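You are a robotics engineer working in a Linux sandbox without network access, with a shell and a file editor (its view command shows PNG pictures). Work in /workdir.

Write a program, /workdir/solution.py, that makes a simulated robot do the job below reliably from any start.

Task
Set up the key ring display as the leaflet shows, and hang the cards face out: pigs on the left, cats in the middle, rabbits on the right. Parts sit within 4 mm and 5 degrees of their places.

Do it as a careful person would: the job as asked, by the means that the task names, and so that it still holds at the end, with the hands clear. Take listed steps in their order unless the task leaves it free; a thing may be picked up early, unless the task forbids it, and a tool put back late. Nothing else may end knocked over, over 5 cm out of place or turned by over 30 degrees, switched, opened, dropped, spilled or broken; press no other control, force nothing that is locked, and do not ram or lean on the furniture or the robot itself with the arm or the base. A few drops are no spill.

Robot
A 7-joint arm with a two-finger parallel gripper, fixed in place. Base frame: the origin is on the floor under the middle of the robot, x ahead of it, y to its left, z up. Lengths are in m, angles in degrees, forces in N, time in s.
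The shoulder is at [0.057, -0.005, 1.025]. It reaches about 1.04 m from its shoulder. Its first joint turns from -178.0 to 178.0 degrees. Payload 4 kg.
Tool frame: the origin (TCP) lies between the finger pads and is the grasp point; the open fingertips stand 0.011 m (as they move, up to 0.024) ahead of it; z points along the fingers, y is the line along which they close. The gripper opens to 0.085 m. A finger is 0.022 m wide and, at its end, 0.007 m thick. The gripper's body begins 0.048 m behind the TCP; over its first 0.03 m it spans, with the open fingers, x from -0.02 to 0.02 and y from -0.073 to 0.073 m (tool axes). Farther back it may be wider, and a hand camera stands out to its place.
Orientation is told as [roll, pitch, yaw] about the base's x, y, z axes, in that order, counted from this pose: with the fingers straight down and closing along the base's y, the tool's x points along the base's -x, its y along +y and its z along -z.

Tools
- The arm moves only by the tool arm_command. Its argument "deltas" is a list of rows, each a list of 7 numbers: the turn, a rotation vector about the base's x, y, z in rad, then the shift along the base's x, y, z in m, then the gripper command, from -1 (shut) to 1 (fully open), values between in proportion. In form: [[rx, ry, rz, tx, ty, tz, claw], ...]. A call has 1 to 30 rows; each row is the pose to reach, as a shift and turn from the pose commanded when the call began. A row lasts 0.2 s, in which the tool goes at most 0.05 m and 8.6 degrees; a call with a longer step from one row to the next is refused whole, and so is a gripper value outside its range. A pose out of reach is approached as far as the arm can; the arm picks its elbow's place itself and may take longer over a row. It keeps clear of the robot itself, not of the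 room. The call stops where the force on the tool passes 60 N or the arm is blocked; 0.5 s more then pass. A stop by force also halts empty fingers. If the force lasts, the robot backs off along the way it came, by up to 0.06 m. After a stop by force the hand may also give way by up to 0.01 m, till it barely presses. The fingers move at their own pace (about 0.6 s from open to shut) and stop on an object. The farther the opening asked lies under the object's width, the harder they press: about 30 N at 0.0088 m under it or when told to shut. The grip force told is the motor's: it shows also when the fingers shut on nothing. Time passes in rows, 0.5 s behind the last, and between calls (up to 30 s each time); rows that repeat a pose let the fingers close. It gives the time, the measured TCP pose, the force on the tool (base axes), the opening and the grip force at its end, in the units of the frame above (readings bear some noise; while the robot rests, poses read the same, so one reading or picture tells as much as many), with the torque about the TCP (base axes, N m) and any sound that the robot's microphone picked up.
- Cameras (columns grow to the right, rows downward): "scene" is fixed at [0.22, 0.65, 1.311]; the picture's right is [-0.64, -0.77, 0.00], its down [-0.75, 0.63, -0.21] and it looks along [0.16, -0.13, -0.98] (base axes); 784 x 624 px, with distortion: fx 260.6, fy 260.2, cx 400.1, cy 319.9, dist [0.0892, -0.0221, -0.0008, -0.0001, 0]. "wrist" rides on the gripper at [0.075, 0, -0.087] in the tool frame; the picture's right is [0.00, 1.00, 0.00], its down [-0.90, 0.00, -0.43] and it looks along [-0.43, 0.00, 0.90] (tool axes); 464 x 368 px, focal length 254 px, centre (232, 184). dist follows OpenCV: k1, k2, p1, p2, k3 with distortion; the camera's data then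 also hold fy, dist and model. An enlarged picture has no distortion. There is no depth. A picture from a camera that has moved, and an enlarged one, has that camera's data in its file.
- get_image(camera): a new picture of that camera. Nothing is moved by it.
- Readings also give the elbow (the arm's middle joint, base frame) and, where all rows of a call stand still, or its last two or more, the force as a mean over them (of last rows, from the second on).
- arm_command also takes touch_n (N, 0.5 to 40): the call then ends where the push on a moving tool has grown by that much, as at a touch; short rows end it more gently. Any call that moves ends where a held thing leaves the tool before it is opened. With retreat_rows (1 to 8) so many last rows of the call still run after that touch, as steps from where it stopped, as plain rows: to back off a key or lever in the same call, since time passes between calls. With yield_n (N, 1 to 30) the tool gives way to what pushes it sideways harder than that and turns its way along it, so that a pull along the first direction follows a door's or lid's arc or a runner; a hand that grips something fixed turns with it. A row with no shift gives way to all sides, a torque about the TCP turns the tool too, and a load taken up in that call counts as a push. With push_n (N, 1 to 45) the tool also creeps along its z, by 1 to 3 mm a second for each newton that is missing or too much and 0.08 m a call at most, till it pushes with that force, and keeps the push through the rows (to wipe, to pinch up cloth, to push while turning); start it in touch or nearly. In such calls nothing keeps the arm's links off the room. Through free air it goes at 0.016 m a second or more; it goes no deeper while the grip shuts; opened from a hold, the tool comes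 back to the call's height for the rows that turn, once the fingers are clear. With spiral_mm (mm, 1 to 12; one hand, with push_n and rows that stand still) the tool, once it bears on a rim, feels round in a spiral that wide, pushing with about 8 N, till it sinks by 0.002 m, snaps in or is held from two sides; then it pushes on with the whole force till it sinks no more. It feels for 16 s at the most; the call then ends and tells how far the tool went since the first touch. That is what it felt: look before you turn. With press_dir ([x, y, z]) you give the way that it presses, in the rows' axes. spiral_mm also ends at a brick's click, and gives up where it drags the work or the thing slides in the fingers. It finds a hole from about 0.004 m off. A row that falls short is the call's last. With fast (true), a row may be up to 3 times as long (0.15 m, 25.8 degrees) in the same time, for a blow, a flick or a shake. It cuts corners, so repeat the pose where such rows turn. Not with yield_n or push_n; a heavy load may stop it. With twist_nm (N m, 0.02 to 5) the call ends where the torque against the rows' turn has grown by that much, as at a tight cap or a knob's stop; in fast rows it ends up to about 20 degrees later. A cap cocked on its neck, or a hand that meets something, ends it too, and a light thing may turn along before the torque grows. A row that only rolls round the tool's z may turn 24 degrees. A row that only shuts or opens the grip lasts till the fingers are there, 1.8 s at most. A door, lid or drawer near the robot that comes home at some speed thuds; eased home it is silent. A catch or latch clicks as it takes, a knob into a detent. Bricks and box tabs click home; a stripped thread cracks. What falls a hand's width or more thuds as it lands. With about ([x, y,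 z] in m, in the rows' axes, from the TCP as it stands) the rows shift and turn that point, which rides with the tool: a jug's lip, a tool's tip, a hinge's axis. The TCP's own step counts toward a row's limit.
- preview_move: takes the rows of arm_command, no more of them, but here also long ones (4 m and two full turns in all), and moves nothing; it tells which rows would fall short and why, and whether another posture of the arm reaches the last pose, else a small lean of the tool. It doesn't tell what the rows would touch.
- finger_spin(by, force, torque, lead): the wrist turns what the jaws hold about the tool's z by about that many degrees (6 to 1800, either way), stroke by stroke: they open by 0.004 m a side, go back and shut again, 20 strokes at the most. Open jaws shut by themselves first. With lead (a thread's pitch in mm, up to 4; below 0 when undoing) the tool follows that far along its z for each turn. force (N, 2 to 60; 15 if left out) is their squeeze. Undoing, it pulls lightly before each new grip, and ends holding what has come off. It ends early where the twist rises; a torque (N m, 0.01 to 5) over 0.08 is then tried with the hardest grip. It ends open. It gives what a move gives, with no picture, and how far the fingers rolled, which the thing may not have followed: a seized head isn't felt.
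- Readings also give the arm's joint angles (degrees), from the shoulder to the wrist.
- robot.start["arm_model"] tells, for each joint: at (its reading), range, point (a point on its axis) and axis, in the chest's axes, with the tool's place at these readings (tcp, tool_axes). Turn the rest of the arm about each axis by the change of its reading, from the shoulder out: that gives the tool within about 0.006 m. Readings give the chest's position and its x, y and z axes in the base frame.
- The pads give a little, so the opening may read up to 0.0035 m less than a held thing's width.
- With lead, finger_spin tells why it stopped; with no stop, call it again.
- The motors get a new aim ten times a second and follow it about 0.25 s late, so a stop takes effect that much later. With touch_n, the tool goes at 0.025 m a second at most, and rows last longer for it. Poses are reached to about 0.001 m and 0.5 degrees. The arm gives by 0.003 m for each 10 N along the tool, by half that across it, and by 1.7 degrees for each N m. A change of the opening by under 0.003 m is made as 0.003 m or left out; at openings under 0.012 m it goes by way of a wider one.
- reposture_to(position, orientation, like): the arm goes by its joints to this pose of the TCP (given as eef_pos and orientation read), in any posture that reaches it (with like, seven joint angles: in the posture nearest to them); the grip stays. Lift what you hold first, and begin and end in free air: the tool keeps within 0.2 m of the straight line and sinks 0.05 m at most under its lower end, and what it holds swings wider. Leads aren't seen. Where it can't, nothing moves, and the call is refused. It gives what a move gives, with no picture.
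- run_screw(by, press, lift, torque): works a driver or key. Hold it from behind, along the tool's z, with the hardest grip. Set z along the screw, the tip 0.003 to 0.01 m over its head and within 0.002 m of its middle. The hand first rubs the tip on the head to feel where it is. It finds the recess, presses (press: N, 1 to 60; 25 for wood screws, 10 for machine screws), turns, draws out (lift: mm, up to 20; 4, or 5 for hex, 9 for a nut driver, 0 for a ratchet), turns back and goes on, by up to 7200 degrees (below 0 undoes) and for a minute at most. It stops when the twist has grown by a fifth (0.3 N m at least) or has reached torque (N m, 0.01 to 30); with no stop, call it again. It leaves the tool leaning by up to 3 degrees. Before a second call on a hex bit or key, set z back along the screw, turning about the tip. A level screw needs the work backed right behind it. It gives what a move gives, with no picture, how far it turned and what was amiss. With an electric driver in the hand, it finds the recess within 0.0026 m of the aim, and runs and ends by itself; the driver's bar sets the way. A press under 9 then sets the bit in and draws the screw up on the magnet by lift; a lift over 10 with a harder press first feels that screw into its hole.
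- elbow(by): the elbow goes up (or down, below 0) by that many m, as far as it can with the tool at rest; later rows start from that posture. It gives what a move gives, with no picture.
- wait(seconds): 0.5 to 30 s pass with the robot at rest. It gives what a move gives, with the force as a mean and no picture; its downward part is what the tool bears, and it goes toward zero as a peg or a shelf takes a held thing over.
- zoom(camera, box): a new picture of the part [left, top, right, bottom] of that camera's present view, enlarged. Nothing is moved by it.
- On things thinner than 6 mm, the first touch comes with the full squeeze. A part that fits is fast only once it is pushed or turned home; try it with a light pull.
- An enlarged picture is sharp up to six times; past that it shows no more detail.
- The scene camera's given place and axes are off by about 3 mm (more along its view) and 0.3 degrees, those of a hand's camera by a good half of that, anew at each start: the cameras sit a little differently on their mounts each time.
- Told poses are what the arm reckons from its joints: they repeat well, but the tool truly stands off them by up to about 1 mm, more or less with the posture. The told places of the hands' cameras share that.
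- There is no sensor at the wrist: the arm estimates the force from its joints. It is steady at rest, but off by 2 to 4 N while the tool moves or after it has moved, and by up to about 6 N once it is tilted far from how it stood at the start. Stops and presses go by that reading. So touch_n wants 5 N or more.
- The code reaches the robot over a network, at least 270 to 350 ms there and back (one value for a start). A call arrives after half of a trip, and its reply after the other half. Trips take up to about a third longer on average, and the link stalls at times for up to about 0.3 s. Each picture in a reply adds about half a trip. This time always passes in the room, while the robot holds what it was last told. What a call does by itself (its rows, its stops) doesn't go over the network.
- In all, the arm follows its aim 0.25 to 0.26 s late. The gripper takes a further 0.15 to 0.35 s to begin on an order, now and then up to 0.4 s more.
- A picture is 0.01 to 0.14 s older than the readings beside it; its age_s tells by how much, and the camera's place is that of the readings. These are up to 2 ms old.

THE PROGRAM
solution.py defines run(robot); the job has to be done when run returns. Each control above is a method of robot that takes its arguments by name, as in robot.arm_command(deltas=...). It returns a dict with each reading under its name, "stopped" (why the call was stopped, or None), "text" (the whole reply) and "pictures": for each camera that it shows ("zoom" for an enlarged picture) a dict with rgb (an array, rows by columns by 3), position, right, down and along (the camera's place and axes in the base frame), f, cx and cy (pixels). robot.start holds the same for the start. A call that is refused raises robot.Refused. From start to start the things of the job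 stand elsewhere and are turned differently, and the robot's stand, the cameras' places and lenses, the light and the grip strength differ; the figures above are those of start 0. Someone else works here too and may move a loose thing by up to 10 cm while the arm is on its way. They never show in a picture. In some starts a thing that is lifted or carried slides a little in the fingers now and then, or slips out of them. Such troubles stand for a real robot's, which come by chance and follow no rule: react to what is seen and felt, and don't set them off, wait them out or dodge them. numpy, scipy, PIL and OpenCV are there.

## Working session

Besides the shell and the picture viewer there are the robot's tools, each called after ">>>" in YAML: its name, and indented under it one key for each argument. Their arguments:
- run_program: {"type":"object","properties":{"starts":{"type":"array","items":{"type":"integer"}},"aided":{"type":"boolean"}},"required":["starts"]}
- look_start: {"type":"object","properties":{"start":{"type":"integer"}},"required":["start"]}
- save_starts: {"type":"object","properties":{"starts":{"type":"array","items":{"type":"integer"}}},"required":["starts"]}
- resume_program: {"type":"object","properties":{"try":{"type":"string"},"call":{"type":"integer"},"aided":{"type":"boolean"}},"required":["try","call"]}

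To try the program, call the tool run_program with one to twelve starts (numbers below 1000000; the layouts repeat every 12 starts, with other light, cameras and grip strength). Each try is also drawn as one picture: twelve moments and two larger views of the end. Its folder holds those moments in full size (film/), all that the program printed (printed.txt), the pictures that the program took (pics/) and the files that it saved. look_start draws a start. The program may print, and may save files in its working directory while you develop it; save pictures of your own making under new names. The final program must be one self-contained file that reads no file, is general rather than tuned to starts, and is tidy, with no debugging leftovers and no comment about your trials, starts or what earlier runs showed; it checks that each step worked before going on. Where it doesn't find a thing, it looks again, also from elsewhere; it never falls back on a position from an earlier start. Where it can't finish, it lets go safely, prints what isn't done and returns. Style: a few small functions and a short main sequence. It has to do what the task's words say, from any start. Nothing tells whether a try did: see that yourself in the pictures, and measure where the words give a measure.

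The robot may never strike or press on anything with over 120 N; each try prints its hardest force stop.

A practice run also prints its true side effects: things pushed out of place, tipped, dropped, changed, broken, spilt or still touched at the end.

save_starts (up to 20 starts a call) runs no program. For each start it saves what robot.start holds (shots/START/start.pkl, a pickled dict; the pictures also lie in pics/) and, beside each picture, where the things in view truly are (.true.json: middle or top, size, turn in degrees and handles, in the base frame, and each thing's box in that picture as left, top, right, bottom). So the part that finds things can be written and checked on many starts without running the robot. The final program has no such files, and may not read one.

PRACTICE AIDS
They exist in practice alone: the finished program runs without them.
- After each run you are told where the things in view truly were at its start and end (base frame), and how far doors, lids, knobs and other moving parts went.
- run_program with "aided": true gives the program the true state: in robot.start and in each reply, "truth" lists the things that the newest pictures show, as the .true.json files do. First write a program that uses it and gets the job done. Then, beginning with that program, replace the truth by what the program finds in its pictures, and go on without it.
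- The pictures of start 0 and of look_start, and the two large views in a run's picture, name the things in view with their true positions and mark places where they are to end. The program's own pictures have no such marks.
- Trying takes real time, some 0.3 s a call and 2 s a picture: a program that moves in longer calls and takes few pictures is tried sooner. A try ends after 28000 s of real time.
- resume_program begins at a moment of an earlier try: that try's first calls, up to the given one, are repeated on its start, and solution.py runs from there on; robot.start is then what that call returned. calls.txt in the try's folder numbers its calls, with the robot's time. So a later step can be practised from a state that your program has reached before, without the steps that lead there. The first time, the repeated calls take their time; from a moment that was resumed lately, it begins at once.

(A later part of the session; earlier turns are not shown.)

>>> run_program:
  starts: [35,36,37,38,39,40,41,42,43,44]
  aided: true

```text
start 35: the program ran to its end; ended at 1693 s after 935 calls; force stops 0; side effects: none; picture: runs/068_start35/film.png
truly, at the start (base frame, m): display plinth middle [0.28, 0.413, 0.764], turned 83.0 degrees; grooved post middle [-0.04, 0.547, 0.764], turned -25.0 degrees; grooved post middle [0.004, 0.594, 0.764], turned -25.0 degrees; peg panel middle [0.131, 0.736, 0.797], turned -43.0 degrees; dark wooden peg middle [0.366, 0.252, 0.78], turned -43.0 degrees; pig key ring card middle [0.542, 0.312, 0.792], turned -43.0 degrees; dark wooden peg middle [0.407, 0.214, 0.78], turned -43.0 degrees; cat key ring card middle [0.632, 0.312, 0.756], turned 37.0 degrees; dark wooden peg middle [0.447, 0.177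, 0.78], turned -43.0 degrees; rabbit key ring card middle [0.547, 0.409, 0.755], turned -157.0 degrees; peg panel middle [0.093, 0.696, 0.797], turned -43.0 degrees; dark wooden peg middle [0.33, 0.212, 0.78], turned -43.0 degrees; pig key ring card middle [0.649, 0.197, 0.754], turned 146.0 degrees; dark wooden peg middle [0.37, 0.175, 0.78], turned -43.0 degrees; cat key ring card middle [0.436, 0.315, 0.792], turned -43.0 degrees; dark wooden peg middle [0.41, 0.137, 0.78], turned -43.0 degrees
truly, at the end (base frame, m): display plinth middle [0.318, 0.502, 0.764], turned -42.0 degrees; grooved post middle [0.246, 0.586, 0.866], turned -42.0 degrees; grooved post middle [0.408, 0.437, 0.866], turned 138.0 degrees; peg panel middle [0.327, 0.511, 0.905], turned -42.0 degrees; dark wooden peg middle [0.358, 0.453, 0.849], turned -48.0 degrees; pig key ring card middle [0.261, 0.531, 0.821], turned -42.0 degrees; dark wooden peg middle [0.312, 0.496, 0.85], turned -52.0 degrees; cat key ring card middle [0.306, 0.489, 0.905], turned -41.0 degrees; dark wooden peg middle [0.358, 0.454, 0.934], turned 125.0 degrees; rabbit key ring card middle [0.352, 0.448, 0.905], turned -42.0 degrees; peg panel middle [0.327, 0.512, 0.821], turned -43.0 degrees; dark wooden peg middle [0.267, 0.537, 0.934], turned -44.0 degrees; pig key ring card middle [0.261, 0.531, 0.905], turned -42.0 degrees; dark wooden peg middle [0.312, 0.496, 0.934], turned -35.0 degrees; cat key ring card middle [0.307, 0.491, 0.821], turned -45.0 degrees; dark wooden peg middle [0.266, 0.537, 0.849], turned -42.0 degrees
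Trouble: a thing slipped out of the fingers
The display is set up.
calls 935 real 1813 cpu 171 troubles 1

start 36: the program ran to its end; ended at 2427 s after 1154 calls; force stops 0; side effects: none; picture: runs/068_start36/film.png
truly, at the start (base frame, m): display plinth middle [0.401, 0.472, 0.764], turned -133.0 degrees; grooved post middle [0.021, 0.632, 0.764], turned -1.0 degrees; grooved post middle [0.066, 0.679, 0.764], turned -1.0 degrees; peg panel middle [0.193, 0.821, 0.797], turned -43.0 degrees; dark wooden peg middle [0.428, 0.336, 0.78], turned -43.0 degrees; pig key ring card middle [0.608, 0.504, 0.754], turned -9.0 degrees; dark wooden peg middle [0.468, 0.299, 0.78], turned -43.0 degrees; cat key ring card middle [0.704, 0.333, 0.761], turned -110.0 degrees; dark wooden peg middle [0.508, 0.261, 0.78], turned -43.0 degrees; rabbit key ring card middle [0.545, 0.451, 0.792], turned -43.0 degrees; peg panel middle [0.155, 0.781, 0.797], turned -43.0 degrees; dark wooden peg middle [0.391, 0.297, 0.78], turned -43.0 degrees; pig key ring card middle [0.619, 0.279, 0.774], turned -31.0 degrees; dark wooden peg middle [0.431, 0.259, 0.78], turned -43.0 degrees; cat key ring card middle [0.497, 0.4, 0.792], turned -43.0 degrees; dark wooden peg middle [0.471, 0.222, 0.78], turned -43.0 degrees
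truly, at the end (base frame, m): display plinth middle [0.312, 0.515, 0.764], turned -44.0 degrees; grooved post middle [0.242, 0.6, 0.866], turned -44.0 degrees; grooved post middle [0.4, 0.447, 0.866], turned 136.0 degrees; peg panel middle [0.321, 0.523, 0.905], turned -44.0 degrees; dark wooden peg middle [0.261, 0.55, 0.933], turned 130.0 degrees; pig key ring card middle [0.255, 0.543, 0.905], turned -44.0 degrees; dark wooden peg middle [0.351, 0.465, 0.85], turned -52.0 degrees; cat key ring card middle [0.3, 0.502, 0.905], turned -44.0 degrees; dark wooden peg middle [0.351, 0.465, 0.934], turned 129.0 degrees; rabbit key ring card middle [0.344, 0.459, 0.821], turned -51.0 degrees; peg panel middle [0.321, 0.524, 0.821], turned -44.0 degrees; dark wooden peg middle [0.306, 0.508, 0.85], turned -135.0 degrees; pig key ring card middle [0.256, 0.546, 0.821], turned -48.0 degrees; dark wooden peg middle [0.262, 0.551, 0.85], turned -135.0 degrees; cat key ring card middle [0.301, 0.503, 0.821], turned -49.0 degrees; dark wooden peg middle [0.306, 0.508, 0.934], turned -36.0 degrees
The display is set up.
calls 1152 real 2491 cpu 215 troubles 0

start 37: the program ran to its end; ended at 5137 s after 2149 calls; force stops 1, the hardest at 65 N; side effects: none; picture: runs/068_start37/film.png
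truly, at the start (base frame, m): display plinth middle [0.483, 0.574, 0.764], turned -134.0 degrees; grooved post middle [0.074, 0.601, 0.764], turned 37.0 degrees; grooved post middle [0.121, 0.646, 0.764], turned 37.0 degrees; peg panel middle [0.257, 0.779, 0.797], turned -47.0 degrees; dark wooden peg middle [0.461, 0.281, 0.78], turned -47.0 degrees; pig key ring card middle [0.622, 0.402, 0.764], turned -47.0 degrees; dark wooden peg middle [0.499, 0.241, 0.78], turned -47.0 degrees; cat key ring card middle [0.695, 0.272, 0.792], turned -47.0 degrees; dark wooden peg middle [0.537, 0.201, 0.78], turned -47.0 degrees; rabbit key ring card middle [0.585, 0.388, 0.792], turned -47.0 degrees; peg panel middle [0.217, 0.742, 0.797], turned -47.0 degrees; dark wooden peg middle [0.422, 0.244, 0.78], turned -47.0 degrees; pig key ring card middle [0.624, 0.192, 0.756], turned 48.0 degrees; dark wooden peg middle [0.46, 0.204, 0.78], turned -47.0 degrees; cat key ring card middle [0.554, 0.408, 0.779], turned 52.0 degrees; dark wooden peg middle [0.498, 0.164, 0.78], turned -47.0 degrees
truly, at the end (base frame, m): display plinth middle [0.423, 0.494, 0.764], turned -53.0 degrees; grooved post middle [0.367, 0.589, 0.866], turned -53.0 degrees; grooved post middle [0.5, 0.411, 0.866], turned 127.0 degrees; peg panel middle [0.435, 0.498, 0.905], turned -53.0 degrees; dark wooden peg middle [0.418, 0.486, 0.934], turned -66.0 degrees; pig key ring card middle [0.116, 0.588, 0.753], turned 43.0 degrees; dark wooden peg middle [0.456, 0.437, 0.934], turned -67.0 degrees; cat key ring card middle [0.299, 0.407, 0.753], turned -44.0 degrees; dark wooden peg middle [0.456, 0.427, 0.783], turned -146.0 degrees; rabbit key ring card middle [0.378, 0.402, 0.76], turned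 -66.0 degrees; peg panel middle [0.434, 0.5, 0.821], turned -53.0 degrees; dark wooden peg middle [0.45, 0.308, 0.757], turned 130.0 degrees; pig key ring card middle [0.265, 0.461, 0.753], turned -52.0 degrees; dark wooden peg middle [0.463, 0.32, 0.753], turned -82.0 degrees; dark wooden peg middle [0.379, 0.533, 0.934], turned -59.0 degrees; rabbit key ring card middle [0.568, 0.288, 0.774], turned -22.0 degrees
Trouble: there is no way for the plinth
Trouble: there is no way for the plinth
Trouble: there is no way for the plinth
Trouble: the pink card does not get to its place
Trouble: the pink card does not get to its place
Trouble: the pink card does not get to its place
Trouble: the arm met something on its way
Trouble: there is no place for the header as it is held
Trouble: the finial can't be reached
Trouble: the finial can't be reached
halt time
calls 2146 real 4801 cpu 563 troubles 10

start 38: the program ran to its end; ended at 1820 s after 1004 calls; force stops 0; side effects: none; picture: runs/068_start38/film.png
truly, at the start (base frame, m): display plinth middle [0.329, 0.518, 0.764], turned -45.0 degrees; grooved post middle [-0.006, 0.593, 0.764], turned 37.0 degrees; grooved post middle [0.04, 0.639, 0.764], turned 37.0 degrees; peg panel middle [0.171, 0.777, 0.797], turned -45.0 degrees; dark wooden peg middle [0.392, 0.286, 0.78], turned -45.0 degrees; pig key ring card middle [0.569, 0.34, 0.792], turned -45.0 degrees; dark wooden peg middle [0.431, 0.247, 0.78], turned -45.0 degrees; cat key ring card middle [0.702, 0.295, 0.756], turned -131.0 degrees; dark wooden peg middle [0.47, 0.208, 0.78], turned -45.0 degrees; rabbit key ring card middle [0.512, 0.397, 0.792], turned -45.0 degrees; peg panel middle [0.132, 0.738, 0.797], turned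 -45.0 degrees; dark wooden peg middle [0.354, 0.248, 0.78], turned -45.0 degrees; pig key ring card middle [0.594, 0.196, 0.786], turned 118.0 degrees; dark wooden peg middle [0.393, 0.209, 0.78], turned -45.0 degrees; cat key ring card middle [0.463, 0.347, 0.792], turned -45.0 degrees; dark wooden peg middle [0.432, 0.17, 0.78], turned -45.0 degrees
truly, at the end (base frame, m): display plinth middle [0.329, 0.518, 0.764], turned -45.0 degrees; grooved post middle [0.26, 0.604, 0.866], turned -44.0 degrees; grooved post middle [0.416, 0.449, 0.866], turned 135.0 degrees; peg panel middle [0.338, 0.526, 0.905], turned -45.0 degrees; dark wooden peg middle [0.28, 0.553, 0.849], turned -50.0 degrees; pig key ring card middle [0.274, 0.547, 0.821], turned -44.0 degrees; dark wooden peg middle [0.368, 0.466, 0.849], turned -49.0 degrees; cat key ring card middle [0.317, 0.503, 0.905], turned -46.0 degrees; dark wooden peg middle [0.368, 0.467, 0.934], turned 124.0 degrees; rabbit key ring card middle [0.361, 0.459, 0.821], turned -45.0 degrees; peg panel middle [0.339, 0.526, 0.821], turned -45.0 degrees; dark wooden peg middle [0.28, 0.554, 0.934], turned -46.0 degrees; pig key ring card middle [0.272, 0.546, 0.905], turned -46.0 degrees; dark wooden peg middle [0.324, 0.51, 0.85], turned -135.0 degrees; cat key ring card middle [0.319, 0.505, 0.821], turned -46.0 degrees; dark wooden peg middle [0.324, 0.51, 0.934], turned -40.0 degrees
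The display is set up.
calls 1002 real 1960 cpu 163 troubles 0

start 39: the program ran to its end; ended at 2068 s after 1094 calls; force stops 0; side effects: none; picture: runs/068_start39/film.png
truly, at the start (base frame, m): display plinth middle [0.225, 0.602, 0.764], turned -129.0 degrees; grooved post middle [-0.015, 0.682, 0.764], turned -155.0 degrees; grooved post middle [0.032, 0.726, 0.764], turned -155.0 degrees; peg panel middle [0.167, 0.86, 0.797], turned -47.0 degrees; dark wooden peg middle [0.373, 0.363, 0.78], turned -47.0 degrees; pig key ring card middle [0.551, 0.412, 0.792], turned -47.0 degrees; dark wooden peg middle [0.41, 0.323, 0.78], turned -47.0 degrees; cat key ring card middle [0.616, 0.309, 0.76], turned -149.0 degrees; dark wooden peg middle [0.448, 0.283, 0.78], turned -47.0 degrees; rabbit key ring card middle [0.496, 0.47, 0.792], turned -47.0 degrees; peg panel middle [0.127, 0.822, 0.797], turned -47.0 degrees; dark wooden peg middle [0.333, 0.326, 0.78], turned -47.0 degrees; pig key ring card middle [0.559, 0.203, 0.754], turned -57.0 degrees; dark wooden peg middle [0.371, 0.286, 0.78], turned -47.0 degrees; cat key ring card middle [0.451, 0.401, 0.761], turned 144.0 degrees; dark wooden peg middle [0.409, 0.246, 0.78], turned -47.0 degrees
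truly, at the end (base frame, m): display plinth middle [0.283, 0.564, 0.764], turned -48.0 degrees; grooved post middle [0.218, 0.655, 0.866], turned -48.0 degrees; grooved post middle [0.365, 0.491, 0.866], turned 132.0 degrees; peg panel middle [0.291, 0.573, 0.905], turned -48.0 degrees; dark wooden peg middle [0.275, 0.559, 0.934], turned 120.0 degrees; pig key ring card middle [0.226, 0.597, 0.82], turned -50.0 degrees; dark wooden peg middle [0.317, 0.513, 0.934], turned -63.0 degrees; cat key ring card middle [0.269, 0.553, 0.905], turned -48.0 degrees; dark wooden peg middle [0.234, 0.605, 0.934], turned 41.0 degrees; rabbit key ring card middle [0.311, 0.505, 0.821], turned -48.0 degrees; peg panel middle [0.292, 0.573, 0.821], turned -48.0 degrees; dark wooden peg middle [0.233, 0.603, 0.849], turned -54.0 degrees; pig key ring card middle [0.226, 0.598, 0.905], turned -46.0 degrees; dark wooden peg middle [0.317, 0.511, 0.849], turned -139.0 degrees; cat key ring card middle [0.269, 0.551, 0.821], turned -48.0 degrees; dark wooden peg middle [0.276, 0.557, 0.849], turned -139.0 degrees
The display is set up.
calls 1094 real 2107 cpu 209 troubles 0

start 40: the program ran to its end; ended at 4828 s after 2029 calls; force stops 0; side effects: none; picture: runs/068_start40/film.png
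truly, at the start (base frame, m): display plinth middle [0.263, 0.42, 0.764], turned -156.0 degrees; grooved post middle [0.004, 0.569, 0.764], turned -117.0 degrees; grooved post middle [0.05, 0.615, 0.764], turned -117.0 degrees; peg panel middle [0.18, 0.753, 0.797], turned -44.0 degrees; dark wooden peg middle [0.403, 0.264, 0.78], turned -44.0 degrees; pig key ring card middle [0.58, 0.319, 0.792], turned -44.0 degrees; dark wooden peg middle [0.443, 0.225, 0.78], turned -44.0 degrees; cat key ring card middle [0.681, 0.322, 0.755], turned -45.0 degrees; dark wooden peg middle [0.481, 0.186, 0.78], turned -45.0 degrees; rabbit key ring card middle [0.564, 0.376, 0.761], turned -35.0 degrees; peg panel middle [0.142, 0.714, 0.797], turned -44.0 degrees; dark wooden peg middle [0.366, 0.225, 0.78], turned -44.0 degrees; pig key ring card middle [0.664, 0.205, 0.756], turned 136.0 degrees; dark wooden peg middle [0.405, 0.186, 0.78], turned -44.0 degrees; cat key ring card middle [0.474, 0.325, 0.792], turned -44.0 degrees; dark wooden peg middle [0.444, 0.148, 0.78], turned -44.0 degrees
truly, at the end (base frame, m): display plinth middle [0.334, 0.49, 0.764], turned -45.0 degrees; grooved post middle [0.266, 0.578, 0.866], turned -45.0 degrees; grooved post middle [0.421, 0.42, 0.866], turned 135.0 degrees; peg panel middle [0.344, 0.498, 0.905], turned -45.0 degrees; dark wooden peg middle [0.285, 0.526, 0.802], turned -17.0 degrees; pig key ring card middle [0.248, 0.499, 0.778], turned -43.0 degrees; dark wooden peg middle [0.309, 0.485, 0.783], turned -177.0 degrees; cat key ring card middle [0.269, 0.393, 0.753], turned -59.0 degrees; dark wooden peg middle [0.31, 0.421, 0.78], turned 44.0 degrees; rabbit key ring card middle [0.367, 0.435, 0.819], turned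 -48.0 degrees; peg panel middle [0.343, 0.499, 0.821], turned -45.0 degrees; dark wooden peg middle [0.37, 0.437, 0.848], turned -43.0 degrees; pig key ring card middle [0.195, 0.445, 0.756], turned -47.0 degrees; dark wooden peg middle [0.32, 0.473, 0.8], turned 177.0 degrees; cat key ring card middle [0.299, 0.451, 0.778], turned -49.0 degrees; dark wooden peg middle [0.256, 0.453, 0.753], turned -70.0 degrees
Trouble: the finial is not where it was thought to be
Trouble: a peg is not in its hole
Trouble: the finial can't be reached
Trouble: the finial can't be reached
Trouble: the finial could not be taken
Trouble: the finial could not be taken
Trouble: the finial could not be taken
Trouble: the finial could not be taken
Trouble: the finial could not be taken
Trouble: the finial could not be taken
halt time
calls 2027 real 4803 cpu 729 troubles 10

start 41: the program ran to its end; ended at 2418 s after 1187 calls; force stops 0; side effects: none; picture: runs/068_start41/film.png
truly, at the start (base frame, m): display plinth middle [0.286, 0.607, 0.764], turned -52.0 degrees; grooved post middle [-0.094, 0.618, 0.764], turned 43.0 degrees; grooved post middle [-0.048, 0.665, 0.764], turned 43.0 degrees; peg panel middle [0.081, 0.804, 0.797], turned -44.0 degrees; dark wooden peg middle [0.308, 0.316, 0.78], turned -44.0 degrees; pig key ring card middle [0.528, 0.421, 0.756], turned 28.0 degrees; dark wooden peg middle [0.348, 0.278, 0.78], turned -44.0 degrees; cat key ring card middle [0.549, 0.351, 0.761], turned -44.0 degrees; dark wooden peg middle [0.387, 0.24, 0.78], turned -44.0 degrees; rabbit key ring card middle [0.427, 0.428, 0.792], turned -44.0 degrees; peg panel middle [0.043, 0.765, 0.797], turned -44.0 degrees; dark wooden peg middle [0.27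, 0.277, 0.78], turned -44.0 degrees; pig key ring card middle [0.596, 0.229, 0.744], turned 73.0 degrees; dark wooden peg middle [0.31, 0.239, 0.78], turned -44.0 degrees; cat key ring card middle [0.378, 0.378, 0.792], turned -44.0 degrees; dark wooden peg middle [0.35, 0.201, 0.78], turned -44.0 degrees
truly, at the end (base frame, m): display plinth middle [0.263, 0.568, 0.764], turned -46.0 degrees; grooved post middle [0.195, 0.656, 0.866], turned -46.0 degrees; grooved post middle [0.349, 0.499, 0.866], turned 134.0 degrees; peg panel middle [0.272, 0.578, 0.905], turned -46.0 degrees; dark wooden peg middle [0.257, 0.562, 0.85], turned 144.0 degrees; pig key ring card middle [0.209, 0.602, 0.821], turned -44.0 degrees; dark wooden peg middle [0.301, 0.518, 0.934], turned -34.0 degrees; cat key ring card middle [0.25, 0.557, 0.905], turned -49.0 degrees; dark wooden peg middle [0.301, 0.518, 0.85], turned -54.0 degrees; rabbit key ring card middle [0.295, 0.513, 0.821], turned -50.0 degrees; peg panel middle [0.272, 0.577, 0.821], turned -46.0 degrees; dark wooden peg middle [0.214, 0.607, 0.934], turned -54.0 degrees; pig key ring card middle [0.207, 0.601, 0.905], turned -48.0 degrees; dark wooden peg middle [0.214, 0.607, 0.85], turned 144.0 degrees; cat key ring card middle [0.251, 0.556, 0.821], turned -47.0 degrees; dark wooden peg middle [0.257, 0.563, 0.934], turned -47.0 degrees
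Trouble: a thing slipped out of the fingers
Trouble: a thing slipped out of the fingers
Trouble: the panel did not go in
The display is set up.
calls 1185 real 2566 cpu 280 troubles 3

start 42: the program ran to its end; ended at 2858 s after 1424 calls; force stops 0; side effects: none; picture: runs/068_start42/film.png
truly, at the start (base frame, m): display plinth middle [0.303, 0.579, 0.764], turned -142.0 degrees; grooved post middle [-0.006, 0.63, 0.764], turned 41.0 degrees; grooved post middle [0.042, 0.674, 0.764], turned 41.0 degrees; peg panel middle [0.181, 0.803, 0.797], turned -48.0 degrees; dark wooden peg middle [0.373, 0.301, 0.78], turned -48.0 degrees; pig key ring card middle [0.61, 0.384, 0.756], turned 54.0 degrees; dark wooden peg middle [0.41, 0.26, 0.78], turned -48.0 degrees; cat key ring card middle [0.647, 0.373, 0.748], turned -137.0 degrees; dark wooden peg middle [0.447, 0.219, 0.78], turned -48.0 degrees; rabbit key ring card middle [0.521, 0.473, 0.756], turned 53.0 degrees; peg panel middle [0.14, 0.767, 0.797], turned -48.0 degrees; dark wooden peg middle [0.333, 0.265, 0.78], turned -48.0 degrees; pig key ring card middle [0.555, 0.238, 0.792], turned -48.0 degrees; dark wooden peg middle [0.37, 0.224, 0.78], turned -48.0 degrees; cat key ring card middle [0.448, 0.357, 0.792], turned -48.0 degrees; dark wooden peg middle [0.406, 0.183, 0.78], turned -48.0 degrees
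truly, at the end (base frame, m): display plinth middle [0.32, 0.533, 0.764], turned -49.0 degrees; grooved post middle [0.258, 0.624, 0.866], turned -49.0 degrees; grooved post middle [0.401, 0.457, 0.866], turned 130.0 degrees; peg panel middle [0.329, 0.541, 0.905], turned -49.0 degrees; dark wooden peg middle [0.273, 0.573, 0.849], turned -50.0 degrees; pig key ring card middle [0.266, 0.568, 0.905], turned -50.0 degrees; dark wooden peg middle [0.355, 0.481, 0.935], turned -57.0 degrees; cat key ring card middle [0.201, 0.458, 0.753], turned 36.0 degrees; dark wooden peg middle [0.314, 0.527, 0.934], turned -60.0 degrees; rabbit key ring card middle [0.348, 0.475, 0.821], turned -47.0 degrees; peg panel middle [0.329, 0.541, 0.821], turned -49.0 degrees; dark wooden peg middle [0.273, 0.574, 0.934], turned -138.0 degrees; pig key ring card middle [0.265, 0.567, 0.821], turned -50.0 degrees; dark wooden peg middle [0.313, 0.527, 0.85], turned -140.0 degrees; cat key ring card middle [0.307, 0.521, 0.821], turned -50.0 degrees; dark wooden peg middle [0.354, 0.48, 0.85], turned -56.0 degrees
Trouble: a thing slipped out of the fingers
Trouble: there is no place for the yellow card as it is held
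Trouble: the yellow card can't be reached
Trouble: the yellow card can't be reached
Trouble: the yellow card can't be reached
Trouble: the yellow card can't be reached
Trouble: the yellow card can't be reached
Trouble: the yellow card can't be reached
Trouble: the yellow card can't be reached
halt troubles
calls 1423 real 2757 cpu 377 troubles 9

start 43: the program did not end by itself; ended at 1330 s after 670 calls; force stops 0; side effects: none; picture: runs/068_start43/film.png
truly, at the start (base frame, m): display plinth middle [0.218, 0.622, 0.764], turned 50.0 degrees; grooved post middle [-0.046, 0.648, 0.764], turned 49.0 degrees; grooved post middle [0.0, 0.694, 0.764], turned 49.0 degrees; peg panel middle [0.132, 0.832, 0.797], turned -45.0 degrees; dark wooden peg middle [0.35, 0.34, 0.78], turned -45.0 degrees; pig key ring card middle [0.565, 0.523, 0.744], turned 129.0 degrees; dark wooden peg middle [0.389, 0.301, 0.78], turned -45.0 degrees; cat key ring card middle [0.66, 0.358, 0.756], turned 21.0 degrees; dark wooden peg middle [0.428, 0.262, 0.78], turned -45.0 degrees; rabbit key ring card middle [0.471, 0.45, 0.792], turned -45.0 degrees; peg panel middle [0.093, 0.793, 0.797], turned -45.0 degrees; dark wooden peg middle [0.312, 0.302, 0.78], turned -45.0 degrees; pig key ring card middle [0.478, 0.261, 0.76], turned -66.0 degrees; dark wooden peg middle [0.351, 0.263, 0.78], turned -45.0 degrees; cat key ring card middle [0.338, 0.417, 0.756], turned 93.0 degrees; dark wooden peg middle [0.39, 0.224, 0.78], turned -45.0 degrees
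truly, at the end (base frame, m): display plinth middle [0.275, 0.558, 0.764], turned -44.0 degrees; grooved post middle [0.205, 0.644, 0.866], turned -44.0 degrees; grooved post middle [0.362, 0.49, 0.866], turned 136.0 degrees; peg panel middle [0.284, 0.567, 0.905], turned -44.0 degrees; dark wooden peg middle [0.224, 0.596, 0.85], turned -53.0 degrees; pig key ring card middle [0.22, 0.591, 0.821], turned -43.0 degrees; dark wooden peg middle [0.389, 0.3, 0.78], turned -45.0 degrees; cat key ring card middle [0.66, 0.359, 0.756], turned 23.0 degrees; dark wooden peg middle [0.428, 0.261, 0.78], turned -45.0 degrees; rabbit key ring card middle [0.471, 0.45, 0.792], turned -45.0 degrees; peg panel middle [0.283, 0.568, 0.821], turned -44.0 degrees; dark wooden peg middle [0.269, 0.553, 0.851], turned 165.0 degrees; pig key ring card middle [0.478, 0.26, 0.76], turned -65.0 degrees; dark wooden peg middle [0.351, 0.262, 0.78], turned -45.0 degrees; cat key ring card middle [0.154, 0.527, 0.753], turned -85.0 degrees; dark wooden peg middle [0.313, 0.509, 0.85], turned -108.0 degrees
Trouble: a thing slipped out of the fingers

start 44: the program ran to its end; ended at 2791 s after 1328 calls; force stops 0; side effects: none; picture: runs/068_start44/film.png
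truly, at the start (base frame, m): display plinth middle [0.226, 0.388, 0.764], turned -135.0 degrees; grooved post middle [-0.028, 0.565, 0.764], turned -127.0 degrees; grooved post middle [0.019, 0.61, 0.764], turned -127.0 degrees; peg panel middle [0.153, 0.744, 0.797], turned -46.0 degrees; dark wooden peg middle [0.361, 0.247, 0.78], turned -46.0 degrees; pig key ring card middle [0.657, 0.308, 0.746], turned 124.0 degrees; dark wooden peg middle [0.399, 0.207, 0.78], turned -46.0 degrees; cat key ring card middle [0.686, 0.247, 0.755], turned 20.0 degrees; dark wooden peg middle [0.437, 0.167, 0.78], turned -46.0 degrees; rabbit key ring card middle [0.508, 0.374, 0.761], turned -75.0 degrees; peg panel middle [0.114, 0.706, 0.797], turned -46.0 degrees; dark wooden peg middle [0.322, 0.21, 0.78], turned -46.0 degrees; pig key ring card middle [0.595, 0.132, 0.753], turned 135.0 degrees; dark wooden peg middle [0.36, 0.17, 0.78], turned -46.0 degrees; cat key ring card middle [0.417, 0.307, 0.761], turned 154.0 degrees; dark wooden peg middle [0.398, 0.13, 0.78], turned -46.0 degrees
truly, at the end (base frame, m): display plinth middle [0.363, 0.486, 0.764], turned -51.0 degrees; grooved post middle [0.303, 0.579, 0.866], turned -50.0 degrees; grooved post middle [0.445, 0.406, 0.866], turned 129.0 degrees; peg panel middle [0.376, 0.491, 0.905], turned -51.0 degrees; dark wooden peg middle [0.396, 0.43, 0.849], turned -56.0 degrees; pig key ring card middle [0.313, 0.519, 0.904], turned -47.0 degrees; dark wooden peg middle [0.357, 0.479, 0.85], turned -141.0 degrees; cat key ring card middle [0.352, 0.474, 0.821], turned -51.0 degrees; dark wooden peg middle [0.399, 0.429, 0.934], turned -39.0 degrees; rabbit key ring card middle [0.391, 0.422, 0.905], turned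 -51.0 degrees; peg panel middle [0.374, 0.493, 0.821], turned -51.0 degrees; dark wooden peg middle [0.359, 0.477, 0.934], turned 40.0 degrees; pig key ring card middle [0.313, 0.523, 0.82], turned -53.0 degrees; dark wooden peg middle [0.319, 0.524, 0.933], turned -47.0 degrees; cat key ring card middle [0.352, 0.471, 0.905], turned -49.0 degrees; dark wooden peg middle [0.317, 0.526, 0.849], turned -49.0 degrees
Trouble: there is no place for the pink card as it is held
Trouble: a thing slipped out of the fingers
The display is set up.
calls 1323 real 2922 cpu 306 troubles 2
```

```bash
cd /workdir; awk 'NR%5==0' tmp/mem.txt | tr '\n' ';'; echo; tail -5 runs/068_start43/log.txt; tail -3 runs/068_start43/printed.txt; grep -v "fit#" runs/068_start37/log.txt | cut -c1-170 | head -90
```

```text
06:34:15 3422 561 9.51;06:39:15 3633 351 1.03;06:44:15 3621 363 0.39;06:49:16 3584 400 1.48;06:54:16 3638 346 3.00;07:00:53 3613 371 3.04;07:05:54 3015 968 2.84;07:10:54 2655 1328 0.98;07:15:54 2089 1895 1.06;07:20:54 1115 2869 0.32;07:25:54 1223 2761 1.26;07:30:54 1163 2821 0.44;07:35:54 1247 2737 0.51;07:40:54 1246 2738 0.34;07:45:54 1191 2792 0.34;07:50:55 807 3177 0.45;
669 1490s fit#319 plinth [0.74 0.83] [-0.1 -0.2 -0.2] [0.8 -0.3 0.5] ERR [-0.5 0.4 -0.1]
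669 1491s fit#320 plinth [0.74 0.83] [-0.1 -0.2 -0.2] [0.8 -0.3 0.5] ERR [-0.5 0.4 -0.1]
670 1491s fit#321 panel [0.79 0] [-0.4 0 0] [0.4 0.2 0.5] ERR [-1 0.4 0.4]
670 1491s fit#322 panel [0.79 0] [-0.4 0 0] [0.4 0.2 0.5] ERR [-1 0.4 0.4]
670 1491s recall 
Trouble: a thing slipped out of the fingers
0 0s look_over
21 41s recall 
25 106s examine header[-172 208 -2] x[-1 0.1 0] z[0.1 1 0] -> header[-171 208 -2] x[1 -0.1 0] z[0.1 1 0] 
32 123s examine pink card[384 -5 1] x[-0.1 1 0] z[-1 -0.1 0] -> pink card[384 -4 2] x[-0.1 1 0] z[-1 -0.1 0] ERR [-1.3 -0.8 0.1]
38 142s examine pink card[229 141 21] x[1 0 0.1] z[-0.1 -0.8 0.5] -> pink card[229 142 21] x[1 0 0.1] z[-0.1 -0.8 0.5] ERR [-1.2 0.3 -0.5]
44 164s examine yellow card[173 91 33] x[-0.2 1 0] z[0.5 0.1 0.9] -> yellow card[174 92 34] x[-0.2 1 0] z[0.5 0.1 0.9] ERR [-0.5 -0.2 -0.4]
51 179s examine blue card[246 26 20] x[0.9 0.3 0] z[-0.3 0.9 0] -> blue card[247 27 19] x[0.9 0.3 0] z[-0.3 0.9 0] ERR [31.5 -75 -18.7]
57 198s examine finial[138 -131 24] x[-0.1 1 0] z[0 0 1] -> finial[138 -130 23] x[-0.2 1 0] z[0 0 1] 
64 215s examine finial[372 192 16] x[-0.6 0.6 0.5] z[-0.2 -0.7 0.6] -> finial[372 193 14] x[-0.7 -0.7 0] z[0 0 1] 
64 215s missing [] undone [1, 2, 3, 4, 5, 6, 7, 8, 9, 10, 11, 12, 13, 14, 15, 16, 17, 18, 19]
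64 215s set_plinth 
64 215s park header[-171 208 -2] x[1 -0.1 0] z[0.1 1 0] 
64 215s read header[-171 208 -2] x[1 -0.1 0] z[0.1 1 0]
68 226s pick header[-171 208 -4] x[1 -0.1 0] z[-0.1 -1 0] grip52@[0 5 0] z[-0.7 -0.7 0] x[-0.7 0.7 0] 
77 240s grasp -> True w53.6 g33
79 243s put rest header[125 130 103] x[0 0 1] z[0 -1 0] 
86 259s release left -0.1
87 263s insert 0.0 -> True 
87 263s inspect header[125 130 103] x[0 0 1] z[0 -1 0] 
89 266s TROUBLE Trouble('there is no way for the plinth') ['set_plinth', 'drag_plan']
89 266s look_over
107 285s recall 
107 288s inspect header[126 131 103] x[0 0 1] z[0 -1 0] 
109 293s missing [] undone [1, 2, 3, 4, 5, 6, 7, 8, 9, 10, 11, 12, 13, 14, 15, 16, 17, 18, 19]
109 293s set_plinth 
109 293s TROUBLE Trouble('there is no way for the plinth') ['set_plinth', 'drag_plan']
109 293s look_over
127 316s recall 
127 323s missing [] undone [1, 2, 3, 4, 5, 6, 7, 8, 9, 10, 11, 12, 13, 14, 15, 16, 17, 18, 19]
127 323s set_plinth 
127 323s TROUBLE Trouble('there is no way for the plinth') ['set_plinth', 'drag_plan']
127 323s look_over
145 347s recall 
145 351s missing [] undone [1, 2, 3, 4, 5, 6, 7, 8, 9, 10, 11, 12, 13, 14, 15, 16, 17, 18, 19]
145 351s set_plinth 
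145 351s drag 
152 364s grasp -> True w29.6 g30
155 388s inspect plinth[1 0 14] x[1 0 0] z[0 0 1] 
158 393s carry_out step1 post
158 393s pick post[-289 -127 16] x[0 0 1] z[-1 0 0] grip30@[-8 0 -2] z[-1 0 -0.3] x[-0.3 0 1] 
169 410s grasp -> True w30.0 g34
171 414s put step1 post[-110 15 117] x[1 0 0] z[0 0 1] 
190 457s arm_command 6 F [-0.6 3.4 3.3] w30.0 
190 457s release left -1.5
191 460s insert 0.0 -> True 
193 461s carry_out step2 post
193 462s pick post[-289 -61 16] x[0 0 1] z[-1 0 0] grip30@[-8 0 0] z[-1 0 0] x[0 0 -1] 
206 483s grasp -> True w30.0 g28
208 487s put rest post[-325 -78 15] x[0 0 1] z[1 0 0] 
213 503s arm_command 7 F [0.7 1.2 3.6] w30.0 STOP in row 7: the force on the tool chan 
214 507s arm_command 4 F [1.1 0.9 6.4] w30.0 
214 507s release left 0.7
215 510s insert 0.0 -> True 
215 510s inspect post[-325 -78 15] x[0 0 1] z[1 0 0] 
217 514s pick post[-325 -78 15] x[0 0 1] z[1 0 0] grip30@[-4 0 88] z[-0.5 0 -0.9] x[0.9 0 -0.5] 
228 533s grasp -> True w30.0 g28
230 538s put step2 post[110 12 117] x[-1 0 0] z[0 0 1] 
248 575s arm_command 6 F [2 0.7 0.9] w30.0 STOP in row 6: the force on the tool chan 
249 578s arm_command 3 F [2.1 1 5.5] w30.0 
249 578s release left 0.2
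250 581s insert 0.0 -> True 
252 582s carry_out step3 panel
252 583s pick panel[-295 73 48] x[1 0 0] z[0 0 1] grip15@[-17 0 22] z[-0.3 0 -0.9] x[-0.9 0 0.3] 
261 596s grasp -> True w14.8 g28
263 601s put step3 panel[0 13 73] x[1 0 0] z[0 0 1] 
284 669s arm_command 3 F [1.8 1.3 4.2] w15.2 
284 669s release left 0.3
285 673s insert 0.0 -> True 
287 674s carry_out step4 panel
287 675s pick panel[-295 128 48] x[1 0 0] z[0 0 1] grip15@[26 0 23] z[-0.6 0 -0.8] x[-0.8 0 0.6] 
297 689s grasp -> True w14.8 g31
299 693s put step4 panel[0 13 155] x[1 0 0] z[0 0 1] 
320 740s arm_command 5 F [-0.3 1.4 5.9] w14.8 
320 740s release left 1.0
321 744s insert 0.0 -> True 
323 745s carry_out step5 header
323 745s read header[124 129 103] x[0 0 1] z[0 -1 0]
327 752s pick header[120 128 102] x[0 0 -1] z[0.1 1 0] grip52@[30 -4 0] z[0.9 0.5 0] x[0.5 -0.9 0] 
336 766s grasp -> True w52.0 g29
338 771s put rest header[-225 -78 103] x[0 0 -1] z[1 0 0] 
338 785s REFUSED reposture_to it found no way there; nothing moved
346 806s release left -0.6
347 808s insert 0.0 -> True 
347 808s inspect header[-225 -78 103] x[0 0 -1] z[1 0 0] 
350 812s pick header[-226 -77 103] x[0 0 -1] z[1 0 0] grip15@[2 0 6] z[0.3 0 -1] x[1 0 0.3] 
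360 825s grasp -> True w14.8 g27
362 828s put step5 header[1 13 224] x[1 0 0] z[0 0 1] 
383 864s release left -0.8
384 868s insert 0.0 -> True 
386 870s carry_out step6 finial
```

```bash
cd /workdir; grep -v "fit#" runs/068_start37/log.txt | grep -v -E "grasp -> True|release left|arm_command .* w[0-9.]+ *$" | cut -c1-150 | sed -n '68,270p'
```

```text
386 870s carry_out step6 finial
386 870s pick finial[372 193 14] x[-0.7 -0.7 0] z[0 0 1] grip21@[-2 0 -6] z[-0.3 0 -1] x[-1 0 0.3] 
399 888s put step6 finial[-115 15 241] x[1 0 0] z[0 0 1] 
412 911s arm_command 12 F [1.1 3 1.1] w20.4 STOP in row 11: the force on the tool cha 
413 914s arm_command 7 F [1.5 2.6 1.9] w20.4 STOP in row 5: the force on the tool chan 
413 914s insert 0.0 -> False 
423 930s arm_command 13 F [0.6 2 1.7] w20.4 STOP in row 10: the force on the tool cha 
424 933s arm_command 9 F [0.4 1.4 2.7] w20.4 STOP in row 5: the force on the tool chan 
424 933s insert 1.3 -> False 
434 947s arm_command 13 F [-0.2 0.9 0.5] w20.4 STOP in row 11: the force on the tool cha 
435 951s arm_command 8 F [1.2 1.5 1.8] w20.4 STOP in row 6: the force on the tool chan 
437 958s insert -1.3 -> True 
439 960s carry_out step7 finial
439 960s pick finial[138 -130 23] x[-0.2 1 0] z[0 0 1] grip21@[2 0 -6] z[0.3 0 -1] x[-1 0 -0.3] 
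451 976s put step7 finial[115 12 241] x[1 0 0] z[0 0 1] 
466 998s insert 0.0 -> True 
468 1000s carry_out step8 peg
468 1003s pick peg[208 -117 32] x[1 0 0] z[0 0 1] grip8@[1 0 16] z[0.7 0 -0.7] x[-0.7 0 -0.7] 
482 1022s put step8 peg[-63 -6 103] x[1 0 0] z[0 -1 0.2] 
497 1049s push left 8.5 yield 0.4
498 1057s insert 0.0 -> True 
501 1061s PEGS [-8.9 87] 82
501 1061s carry_out step9 peg
501 1063s pick peg[263 -116 32] x[1 0 0] z[0 0 1] grip8@[1 0 16] z[0.7 0 -0.7] x[-0.7 0 -0.7] 
512 1083s put step9 peg[-1 -8 103] x[1 0 0] z[0 -1 0.2] 
529 1109s push left 7.3 yield 0.1
530 1115s insert 0.0 -> True 
533 1119s PEGS [-8.9 86] 82 [-8.5 87] 81
533 1119s carry_out step10 peg
533 1120s pick peg[318 -62 31] x[1 0 0] z[0 0 1] grip8@[1 0 16] z[0.7 0 -0.7] x[-0.7 0 -0.7] 
547 1138s put step10 peg[62 -8 103] x[1 0 0] z[0 -1 0.2] 
563 1163s push left 8.8 yield 0.1
564 1167s insert 0.0 -> True 
567 1170s PEGS [-8.2 86] 83 [-8.5 87] 81 [-7.4 87] 81
567 1170s carry_out step11 pink card
567 1174s pick pink card[384 -4 2] x[-0.1 1 0] z[-1 -0.1 0] grip76@[-8 1 0] z[0 1 0] x[1 0 0] 
579 1193s put rest pink card[-250 -104 1] x[0 1 0] z[-1 0 0] 
589 1233s insert 0.0 -> True 
589 1233s inspect pink card[-250 -104 1] x[0 1 0] z[-1 0 0] 
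591 1235s pick pink card[-251 -105 2] x[0 1 0] z[-1 0 0] grip46@[0 -1 6] z[0 1 -0.3] x[0 -0.3 -1] 
601 1247s put step11 pink card[-62 -10 74] x[1 0 0] z[0 -0.1 1] 
620 1275s push left 16.4 yield -1.1
625 1280s insert 0.0 -> True 
633 1288s PEGS [-8.9 86] 84 [-8.5 87] 81 [-7.4 87] 81
633 1288s carry_out step12 yellow card
633 1288s pick yellow card[374 108 43] x[1 0 0] z[0 -0.1 1] grip46@[0 -3 6] z[0 0.7 -0.7] x[0 0.7 0.7] 
645 1303s put step12 yellow card[0 -10 74] x[1 0 0] z[0 -0.1 1] 
662 1330s push left 18.8 yield -0.0
667 1336s insert 0.0 -> True 
675 1346s PEGS [-8.9 86] 84 [-7.8 86] 84 [-7.4 87] 81
675 1346s carry_out step13 blue card
675 1347s pick blue card[214 107 44] x[1 0 0] z[0 -0.1 1] grip46@[0 -9 20] z[0 0.3 -1] x[0 -1 -0.3] 
684 1373s pick blue card[215 108 45] x[1 0 0] z[0 -0.1 1] grip46@[0 -3 22] z[0 0 -1] x[0 1 0] 
697 1394s put rest blue card[-275 -104 36] x[0 -1 0] z[0.3 0 1] 
707 1561s insert 0.0 -> True 
707 1561s inspect blue card[-249 -104 0] x[0 -1 0] z[1 0 0] 
709 1565s pick blue card[-246 -104 2] x[0 -1 0] z[1 0 0] grip46@[0 -8 6] z[0 0.5 -0.9] x[0 -0.9 -0.5] 
722 1587s put step13 blue card[61 -11 74] x[1 0 0] z[0 -0.1 1] 
738 1612s push left 17.6 yield 0.0
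743 1620s insert 0.0 -> True 
753 1632s PEGS [-8.9 86] 85 [-9.2 86] 85 [-7.4 86] 83
753 1632s carry_out step14 peg
753 1634s pick peg[318 -116 32] x[1 0 0] z[0 0 1] grip8@[1 0 16] z[0.7 0 -0.7] x[-0.7 0 -0.7] 
765 1651s put step14 peg[-62 -6 188] x[1 0 0] z[0 -1 0.2] 
780 1676s push left 8.2 yield 0.3
781 1680s insert 0.0 -> True 
789 1694s PEGS [-9.6 86] 85 [-9.2 86] 85 [-7.4 86] 83 [-8.2 170] 83
789 1694s carry_out step15 peg
789 1695s pick peg[208 -63 32] x[1 0 0] z[0 0 1] grip8@[1 0 16] z[0.7 0 -0.7] x[-0.7 0 -0.7] 
801 1716s put step15 peg[-1 -7 187] x[1 0 0] z[0 -1 0.2] 
816 1741s push left 8.3 yield -0.1
817 1745s insert 0.0 -> True 
827 1759s PEGS [-9.6 86] 85 [-9.2 86] 85 [-7.4 86] 83 [-8.2 170] 83 [-7.7 170] 83
827 1759s carry_out step16 peg
827 1760s pick peg[263 -62 32] x[1 0 0] z[0 0 1] grip8@[1 0 16] z[0.7 0 -0.7] x[-0.7 0 -0.7] 
839 1783s put step16 peg[62 -8 187] x[1 0 0] z[0 -1 0.2] 
855 1818s push left 7.5 yield 0.1
856 1824s insert 0.0 -> True 
865 1838s PEGS [-9.6 86] 86 [-9.2 85] 86 [-7.4 86] 84 [-8.2 170] 83 [-7.7 170] 83 [-7.3 171] 81
865 1838s carry_out step17 pink card
865 1840s pick pink card[229 142 21] x[1 0 0.1] z[-0.1 -0.8 0.5] grip46@[0 0 -20] z[0 -0.7 -0.7] x[0 0.7 -0.7] 
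873 1859s pick pink card[230 139 17] x[1 -0.1 0] z[-0.1 -1 0.3] grip46@[0 -2 -20] z[0 -0.9 -0.5] x[0 -0.5 0.9] 
889 1896s put rest pink card[-250 -104 12] x[0 1 0] z[1 0 -0.2] 
898 1953s insert 0.0 -> True 
898 1953s inspect pink card[-250 -104 12] x[0 1 0] z[1 0 -0.2] 
901 1965s pick pink card[-250 -105 11] x[0 1 0] z[1 0 -0.2] grip46@[0 -5 -5] z[0 -1 0.3] x[0 -0.3 -1] 
911 1988s put rest pink card[-250 -104 12] x[0 1 0] z[1 0 -0.2] 
916 2003s insert 0.0 -> True 
916 2003s inspect pink card[-250 -104 12] x[0 1 0] z[1 0 -0.2] 
918 2009s pick pink card[-250 -105 11] x[0 1 0] z[1 0 -0.3] grip46@[0 -5 -5] z[0 -1 0.3] x[0 -0.3 -1] 
928 2031s put rest pink card[-250 -104 12] x[0 1 0] z[1 0 -0.2] 
933 2045s insert 0.0 -> True 
933 2045s inspect pink card[-250 -104 12] x[0 1 0] z[1 0 -0.2] 
935 2051s pick pink card[-250 -104 11] x[0 1 0] z[1 0 -0.3] grip46@[0 -5 -5] z[0 -1 0.3] x[0 -0.3 -1] 
945 2075s put rest pink card[-250 -104 12] x[0 1 0] z[1 0 -0.2] 
951 2088s insert 0.0 -> True 
951 2088s inspect pink card[-250 -104 12] x[0 1 0] z[1 0 -0.2] 
954 2098s pick pink card[-250 -105 11] x[0 1 0] z[1 0 -0.3] grip46@[0 -5 -5] z[0 -1 0.3] x[0 -0.3 -1] 
965 2124s put rest pink card[-250 -104 12] x[0 1 0] z[1 0 -0.2] 
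971 2137s insert 0.0 -> True 
971 2137s inspect pink card[-250 -104 12] x[0 1 0] z[1 0 -0.2] 
973 2145s pick pink card[-250 -105 11] x[0 1 0] z[1 0 -0.3] grip46@[0 -5 -5] z[0 -1 0.3] x[0 -0.3 -1] 
983 2166s put rest pink card[-250 -104 12] x[0 1 0] z[1 0 -0.2] 
989 2181s insert 0.0 -> True 
989 2181s inspect pink card[-250 -104 12] x[0 1 0] z[1 0 -0.2] 
993 2191s pick pink card[-251 -104 11] x[0 1 0] z[1 0 -0.3] grip46@[0 -5 -5] z[0 -1 0.3] x[0 -0.3 -1] 
1004 2214s put rest pink card[-250 -104 12] x[0 1 0] z[1 0 -0.2] 
1009 2227s insert 0.0 -> True 
1009 2227s inspect pink card[-250 -104 12] x[0 1 0] z[1 0 -0.2] 
1011 2234s pick pink card[-249 -105 11] x[0 1 0] z[1 0 -0.3] grip46@[0 -5 -5] z[0 -1 0.3] x[0 -0.3 -1] 
1021 2253s TROUBLE Trouble('the pink card does not get to its place') ['carry_out', 'bring']
1022 2255s park pink card[-257 -119 50] x[0 1 0] z[1 0 -0.2]
1022 2258s put rest pink card[-250 -104 12] x[0 1 0] z[1 0 -0.2] 
1027 2269s insert 0.0 -> True 
1027 2269s inspect pink card[-250 -104 12] x[0 1 0] z[1 0 -0.2] 
1030 2276s PEGS [-11 85] 87 [-10.6 85] 88 [-8.8 86] 85 [-8.2 170] 83 [-7.7 170] 83 [-7.3 171] 82
1030 2276s look_over
1090 2391s recall 
1090 2393s inspect yellow card[174 92 34] x[-0.2 1 0] z[0.5 0.1 0.9] 
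1094 2404s missing [] undone [17, 18, 19]
1095 2406s PEGS [-11 85] 87 [-10.6 85] 88 [-8.8 86] 85 [-8.2 170] 83 [-7.7 170] 83 [-7.3 171] 82
1095 2406s carry_out step17 pink card
1095 2408s pick pink card[-250 -105 11] x[0 1 0] z[1 0 -0.2] grip46@[0 -5 -5] z[0 -1 0.3] x[0 -0.3 -1] 
1107 2430s put rest pink card[-250 -104 12] x[0 1 0] z[1 0 -0.2] 
1113 2442s insert 0.0 -> True 
1113 2442s inspect pink card[-250 -104 12] x[0 1 0] z[1 0 -0.2] 
1116 2450s pick pink card[-250 -104 11] x[0 1 0] z[1 0 -0.3] grip46@[0 -5 -5] z[0 -1 0.3] x[0 -0.3 -1] 
1127 2473s put rest pink card[-250 -104 12] x[0 1 0] z[1 0 -0.2] 
1133 2486s insert 0.0 -> True 
1133 2486s inspect pink card[-250 -104 12] x[0 1 0] z[1 0 -0.2] 
1135 2492s pick pink card[-250 -104 11] x[0 1 0] z[1 0 -0.3] grip46@[0 -5 -5] z[0 -1 0.3] x[0 -0.3 -1] 
1146 2514s put rest pink card[-250 -104 12] x[0 1 0] z[1 0 -0.2] 
1151 2525s insert 0.0 -> True 
1151 2525s inspect pink card[-250 -104 12] x[0 1 0] z[1 0 -0.2] 
1155 2533s pick pink card[-250 -105 11] x[0 1 0] z[1 0 -0.3] grip46@[0 -5 -5] z[0 -1 0.3] x[0 -0.3 -1] 
1166 2556s put rest pink card[-250 -104 12] x[0 1 0] z[1 0 -0.2] 
1172 2570s insert 0.0 -> True 
1172 2570s inspect pink card[-250 -104 12] x[0 1 0] z[1 0 -0.2] 
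1175 2577s pick pink card[-250 -105 11] x[0 1 0] z[1 0 -0.3] grip46@[0 -5 -5] z[0 -1 0.3] x[0 -0.3 -1] 
1186 2596s put rest pink card[-250 -104 12] x[0 1 0] z[1 0 -0.2] 
1191 2606s insert 0.0 -> True 
1191 2606s inspect pink card[-250 -104 12] x[0 1 0] z[1 0 -0.2] 
1193 2612s pick pink card[-250 -105 11] x[0 1 0] z[1 0 -0.2] grip46@[0 -5 -5] z[0 -1 0.3] x[0 -0.3 -1] 
1203 2629s put rest pink card[-250 -104 12] x[0 1 0] z[1 0 -0.2] 
1209 2641s insert 0.0 -> True 
1209 2641s inspect pink card[-250 -104 12] x[0 1 0] z[1 0 -0.2] 
1212 2647s pick pink card[-250 -105 11] x[0 1 0] z[1 0 -0.3] grip46@[0 -5 -5] z[0 -1 0.3] x[0 -0.3 -1] 
1223 2668s put rest pink card[-250 -104 12] x[0 1 0] z[1 0 -0.2] 
1229 2680s insert 0.0 -> True 
1229 2680s inspect pink card[-250 -104 12] x[0 1 0] z[1 0 -0.2] 
1231 2684s pick pink card[-249 -104 11] x[0 1 0] z[1 0 -0.3] grip46@[0 -5 -5] z[0 -1 0.3] x[0 -0.3 -1] 
1241 2700s put rest pink card[-250 -104 12] x[0 1 0] z[1 0 -0.2] 
1247 2713s insert 0.0 -> True 
1247 2713s inspect pink card[-250 -104 12] x[0 1 0] z[1 0 -0.2] 
1250 2718s TROUBLE Trouble('the pink card does not get to its place') ['carry_out', 'bring']
1251 2720s PEGS [-13.1 84] 91 [-13.5 83] 95 [-9.5 85] 86 [-8.2 170] 83 [-7.7 170] 83 [-7.3 170] 83
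1251 2720s look_over
1314 2826s recall 
1314 2827s missing [] undone [17, 18, 19]
1315 2830s PEGS [-13.1 84] 91 [-13.5 83] 95 [-9.5 85] 86 [-8.2 170] 83 [-7.7 170] 83 [-7.3 170] 83
1315 2830s carry_out step17 pink card
1315 2832s pick pink card[-251 -105 11] x[0 1 0] z[1 0 -0.2] grip46@[0 -5 -5] z[0 -1 0.3] x[0 -0.3 -1] 
1328 2865s put rest pink card[-250 -104 12] x[0 1 0] z[1 0 -0.2] 
1334 2882s insert 0.0 -> True 
1334 2882s inspect pink card[-250 -104 12] x[0 1 0] z[1 0 -0.2] 
1336 2888s pick pink card[-250 -104 11] x[0 1 0] z[1 0 -0.3] grip46@[0 -5 -5] z[0 -1 0.3] x[0 -0.3 -1] 
1346 2907s put rest pink card[-250 -104 12] x[0 1 0] z[1 0 -0.2] 
1352 2920s insert 0.0 -> True 
1352 2920s inspect pink card[-250 -104 12] x[0 1 0] z[1 0 -0.2] 
1355 2927s pick pink card[-249 -105 11] x[0 1 0] z[1 0 -0.3] grip46@[0 -5 -5] z[0 -1 0.3] x[0 -0.3 -1] 
1366 2953s put rest pink card[-250 -104 12] x[0 1 0] z[1 0 -0.2] 
1371 2964s insert 0.0 -> True 
1371 2964s inspect pink card[-250 -104 12] x[0 1 0] z[1 0 -0.2] 
1373 2969s pick pink card[-250 -105 11] x[0 1 0] z[1 0 -0.3] grip46@[0 -5 -5] z[0 -1 0.3] x[0 -0.3 -1] 
1383 2986s put rest pink card[-250 -104 12] x[0 1 0] z[1 0 -0.2] 
1388 2996s insert 0.0 -> True 
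1388 2996s inspect pink card[-250 -104 12] x[0 1 0] z[1 0 -0.2] 
1393 3004s pick pink card[-250 -105 11] x[0 1 0] z[1 0 -0.2] grip46@[0 -5 -5] z[0 -1 0.3] x[0 -0.3 -1] 
1404 3022s put rest pink card[-250 -104 12] x[0 1 0] z[1 0 -0.2] 
1410 3033s insert 0.0 -> True 
1410 3033s inspect pink card[-250 -104 12] x[0 1 0] z[1 0 -0.2] 
1412 3038s pick pink card[-249 -105 11] x[0 1 0] z[1 0 -0.3] grip46@[0 -5 -5] z[0 -1 0.3] x[0 -0.3 -1] 
1422 3057s put rest pink card[-250 -104 12] x[0 1 0] z[1 0 -0.2] 
1427 3068s insert 0.0 -> True 
1427 3068s inspect pink card[-250 -104 12] x[0 1 0] z[1 0 -0.2] 
1429 3074s pick pink card[-250 -104 11] x[0 1 0] z[1 0 -0.2] grip46@[0 -5 -5] z[0 -1 0.3] x[0 -0.3 -1] 
1439 3095s put rest pink card[-250 -104 12] x[0 1 0] z[1 0 -0.2] 
1445 3107s insert 0.0 -> True 
1445 3107s inspect pink card[-250 -104 12] x[0 1 0] z[1 0 -0.2] 
1447 3112s pick pink card[-250 -105 11] x[0 1 0] z[1 0 -0.3] grip46@[0 -5 -5] z[0 -1 0.3] x[0 -0.3 -1] 
1457 3131s put rest pink card[-250 -104 12] x[0 1 0] z[1 0 -0.2] 
1462 3140s insert 0.0 -> True 
1462 3140s inspect pink card[-250 -104 12] x[0 1 0] z[1 0 -0.2] 
1465 3145s TROUBLE Trouble('the pink card does not get to its place') ['carry_out', 'bring']
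1466 3147s PEGS [-10.2 85] 88 [-8.2 170] 83 [-7.7 170] 83 [-7.3 170] 83
1466 3147s look_over
1537 3295s reposture_to 0 F [-1.1 -0.6 0.6] w85.2 THUD
1552 3326s recall 
1552 3331s inspect header[0 12 224] x[1 0 0] z[0 0 1] 
1558 3343s examine header[0 12 224] x[1 0 0] z[0 0 1] -> GONE 
1558 3343s inspect finial[-115 14 240] x[1 0 0] z[0 0 1] 
1568 3367s examine finial[-115 14 240] x[1 0 0] z[0 0 1] -> GONE 
1568 3367s inspect finial[114 12 238] x[1 0 0] z[0 0 1] 
```

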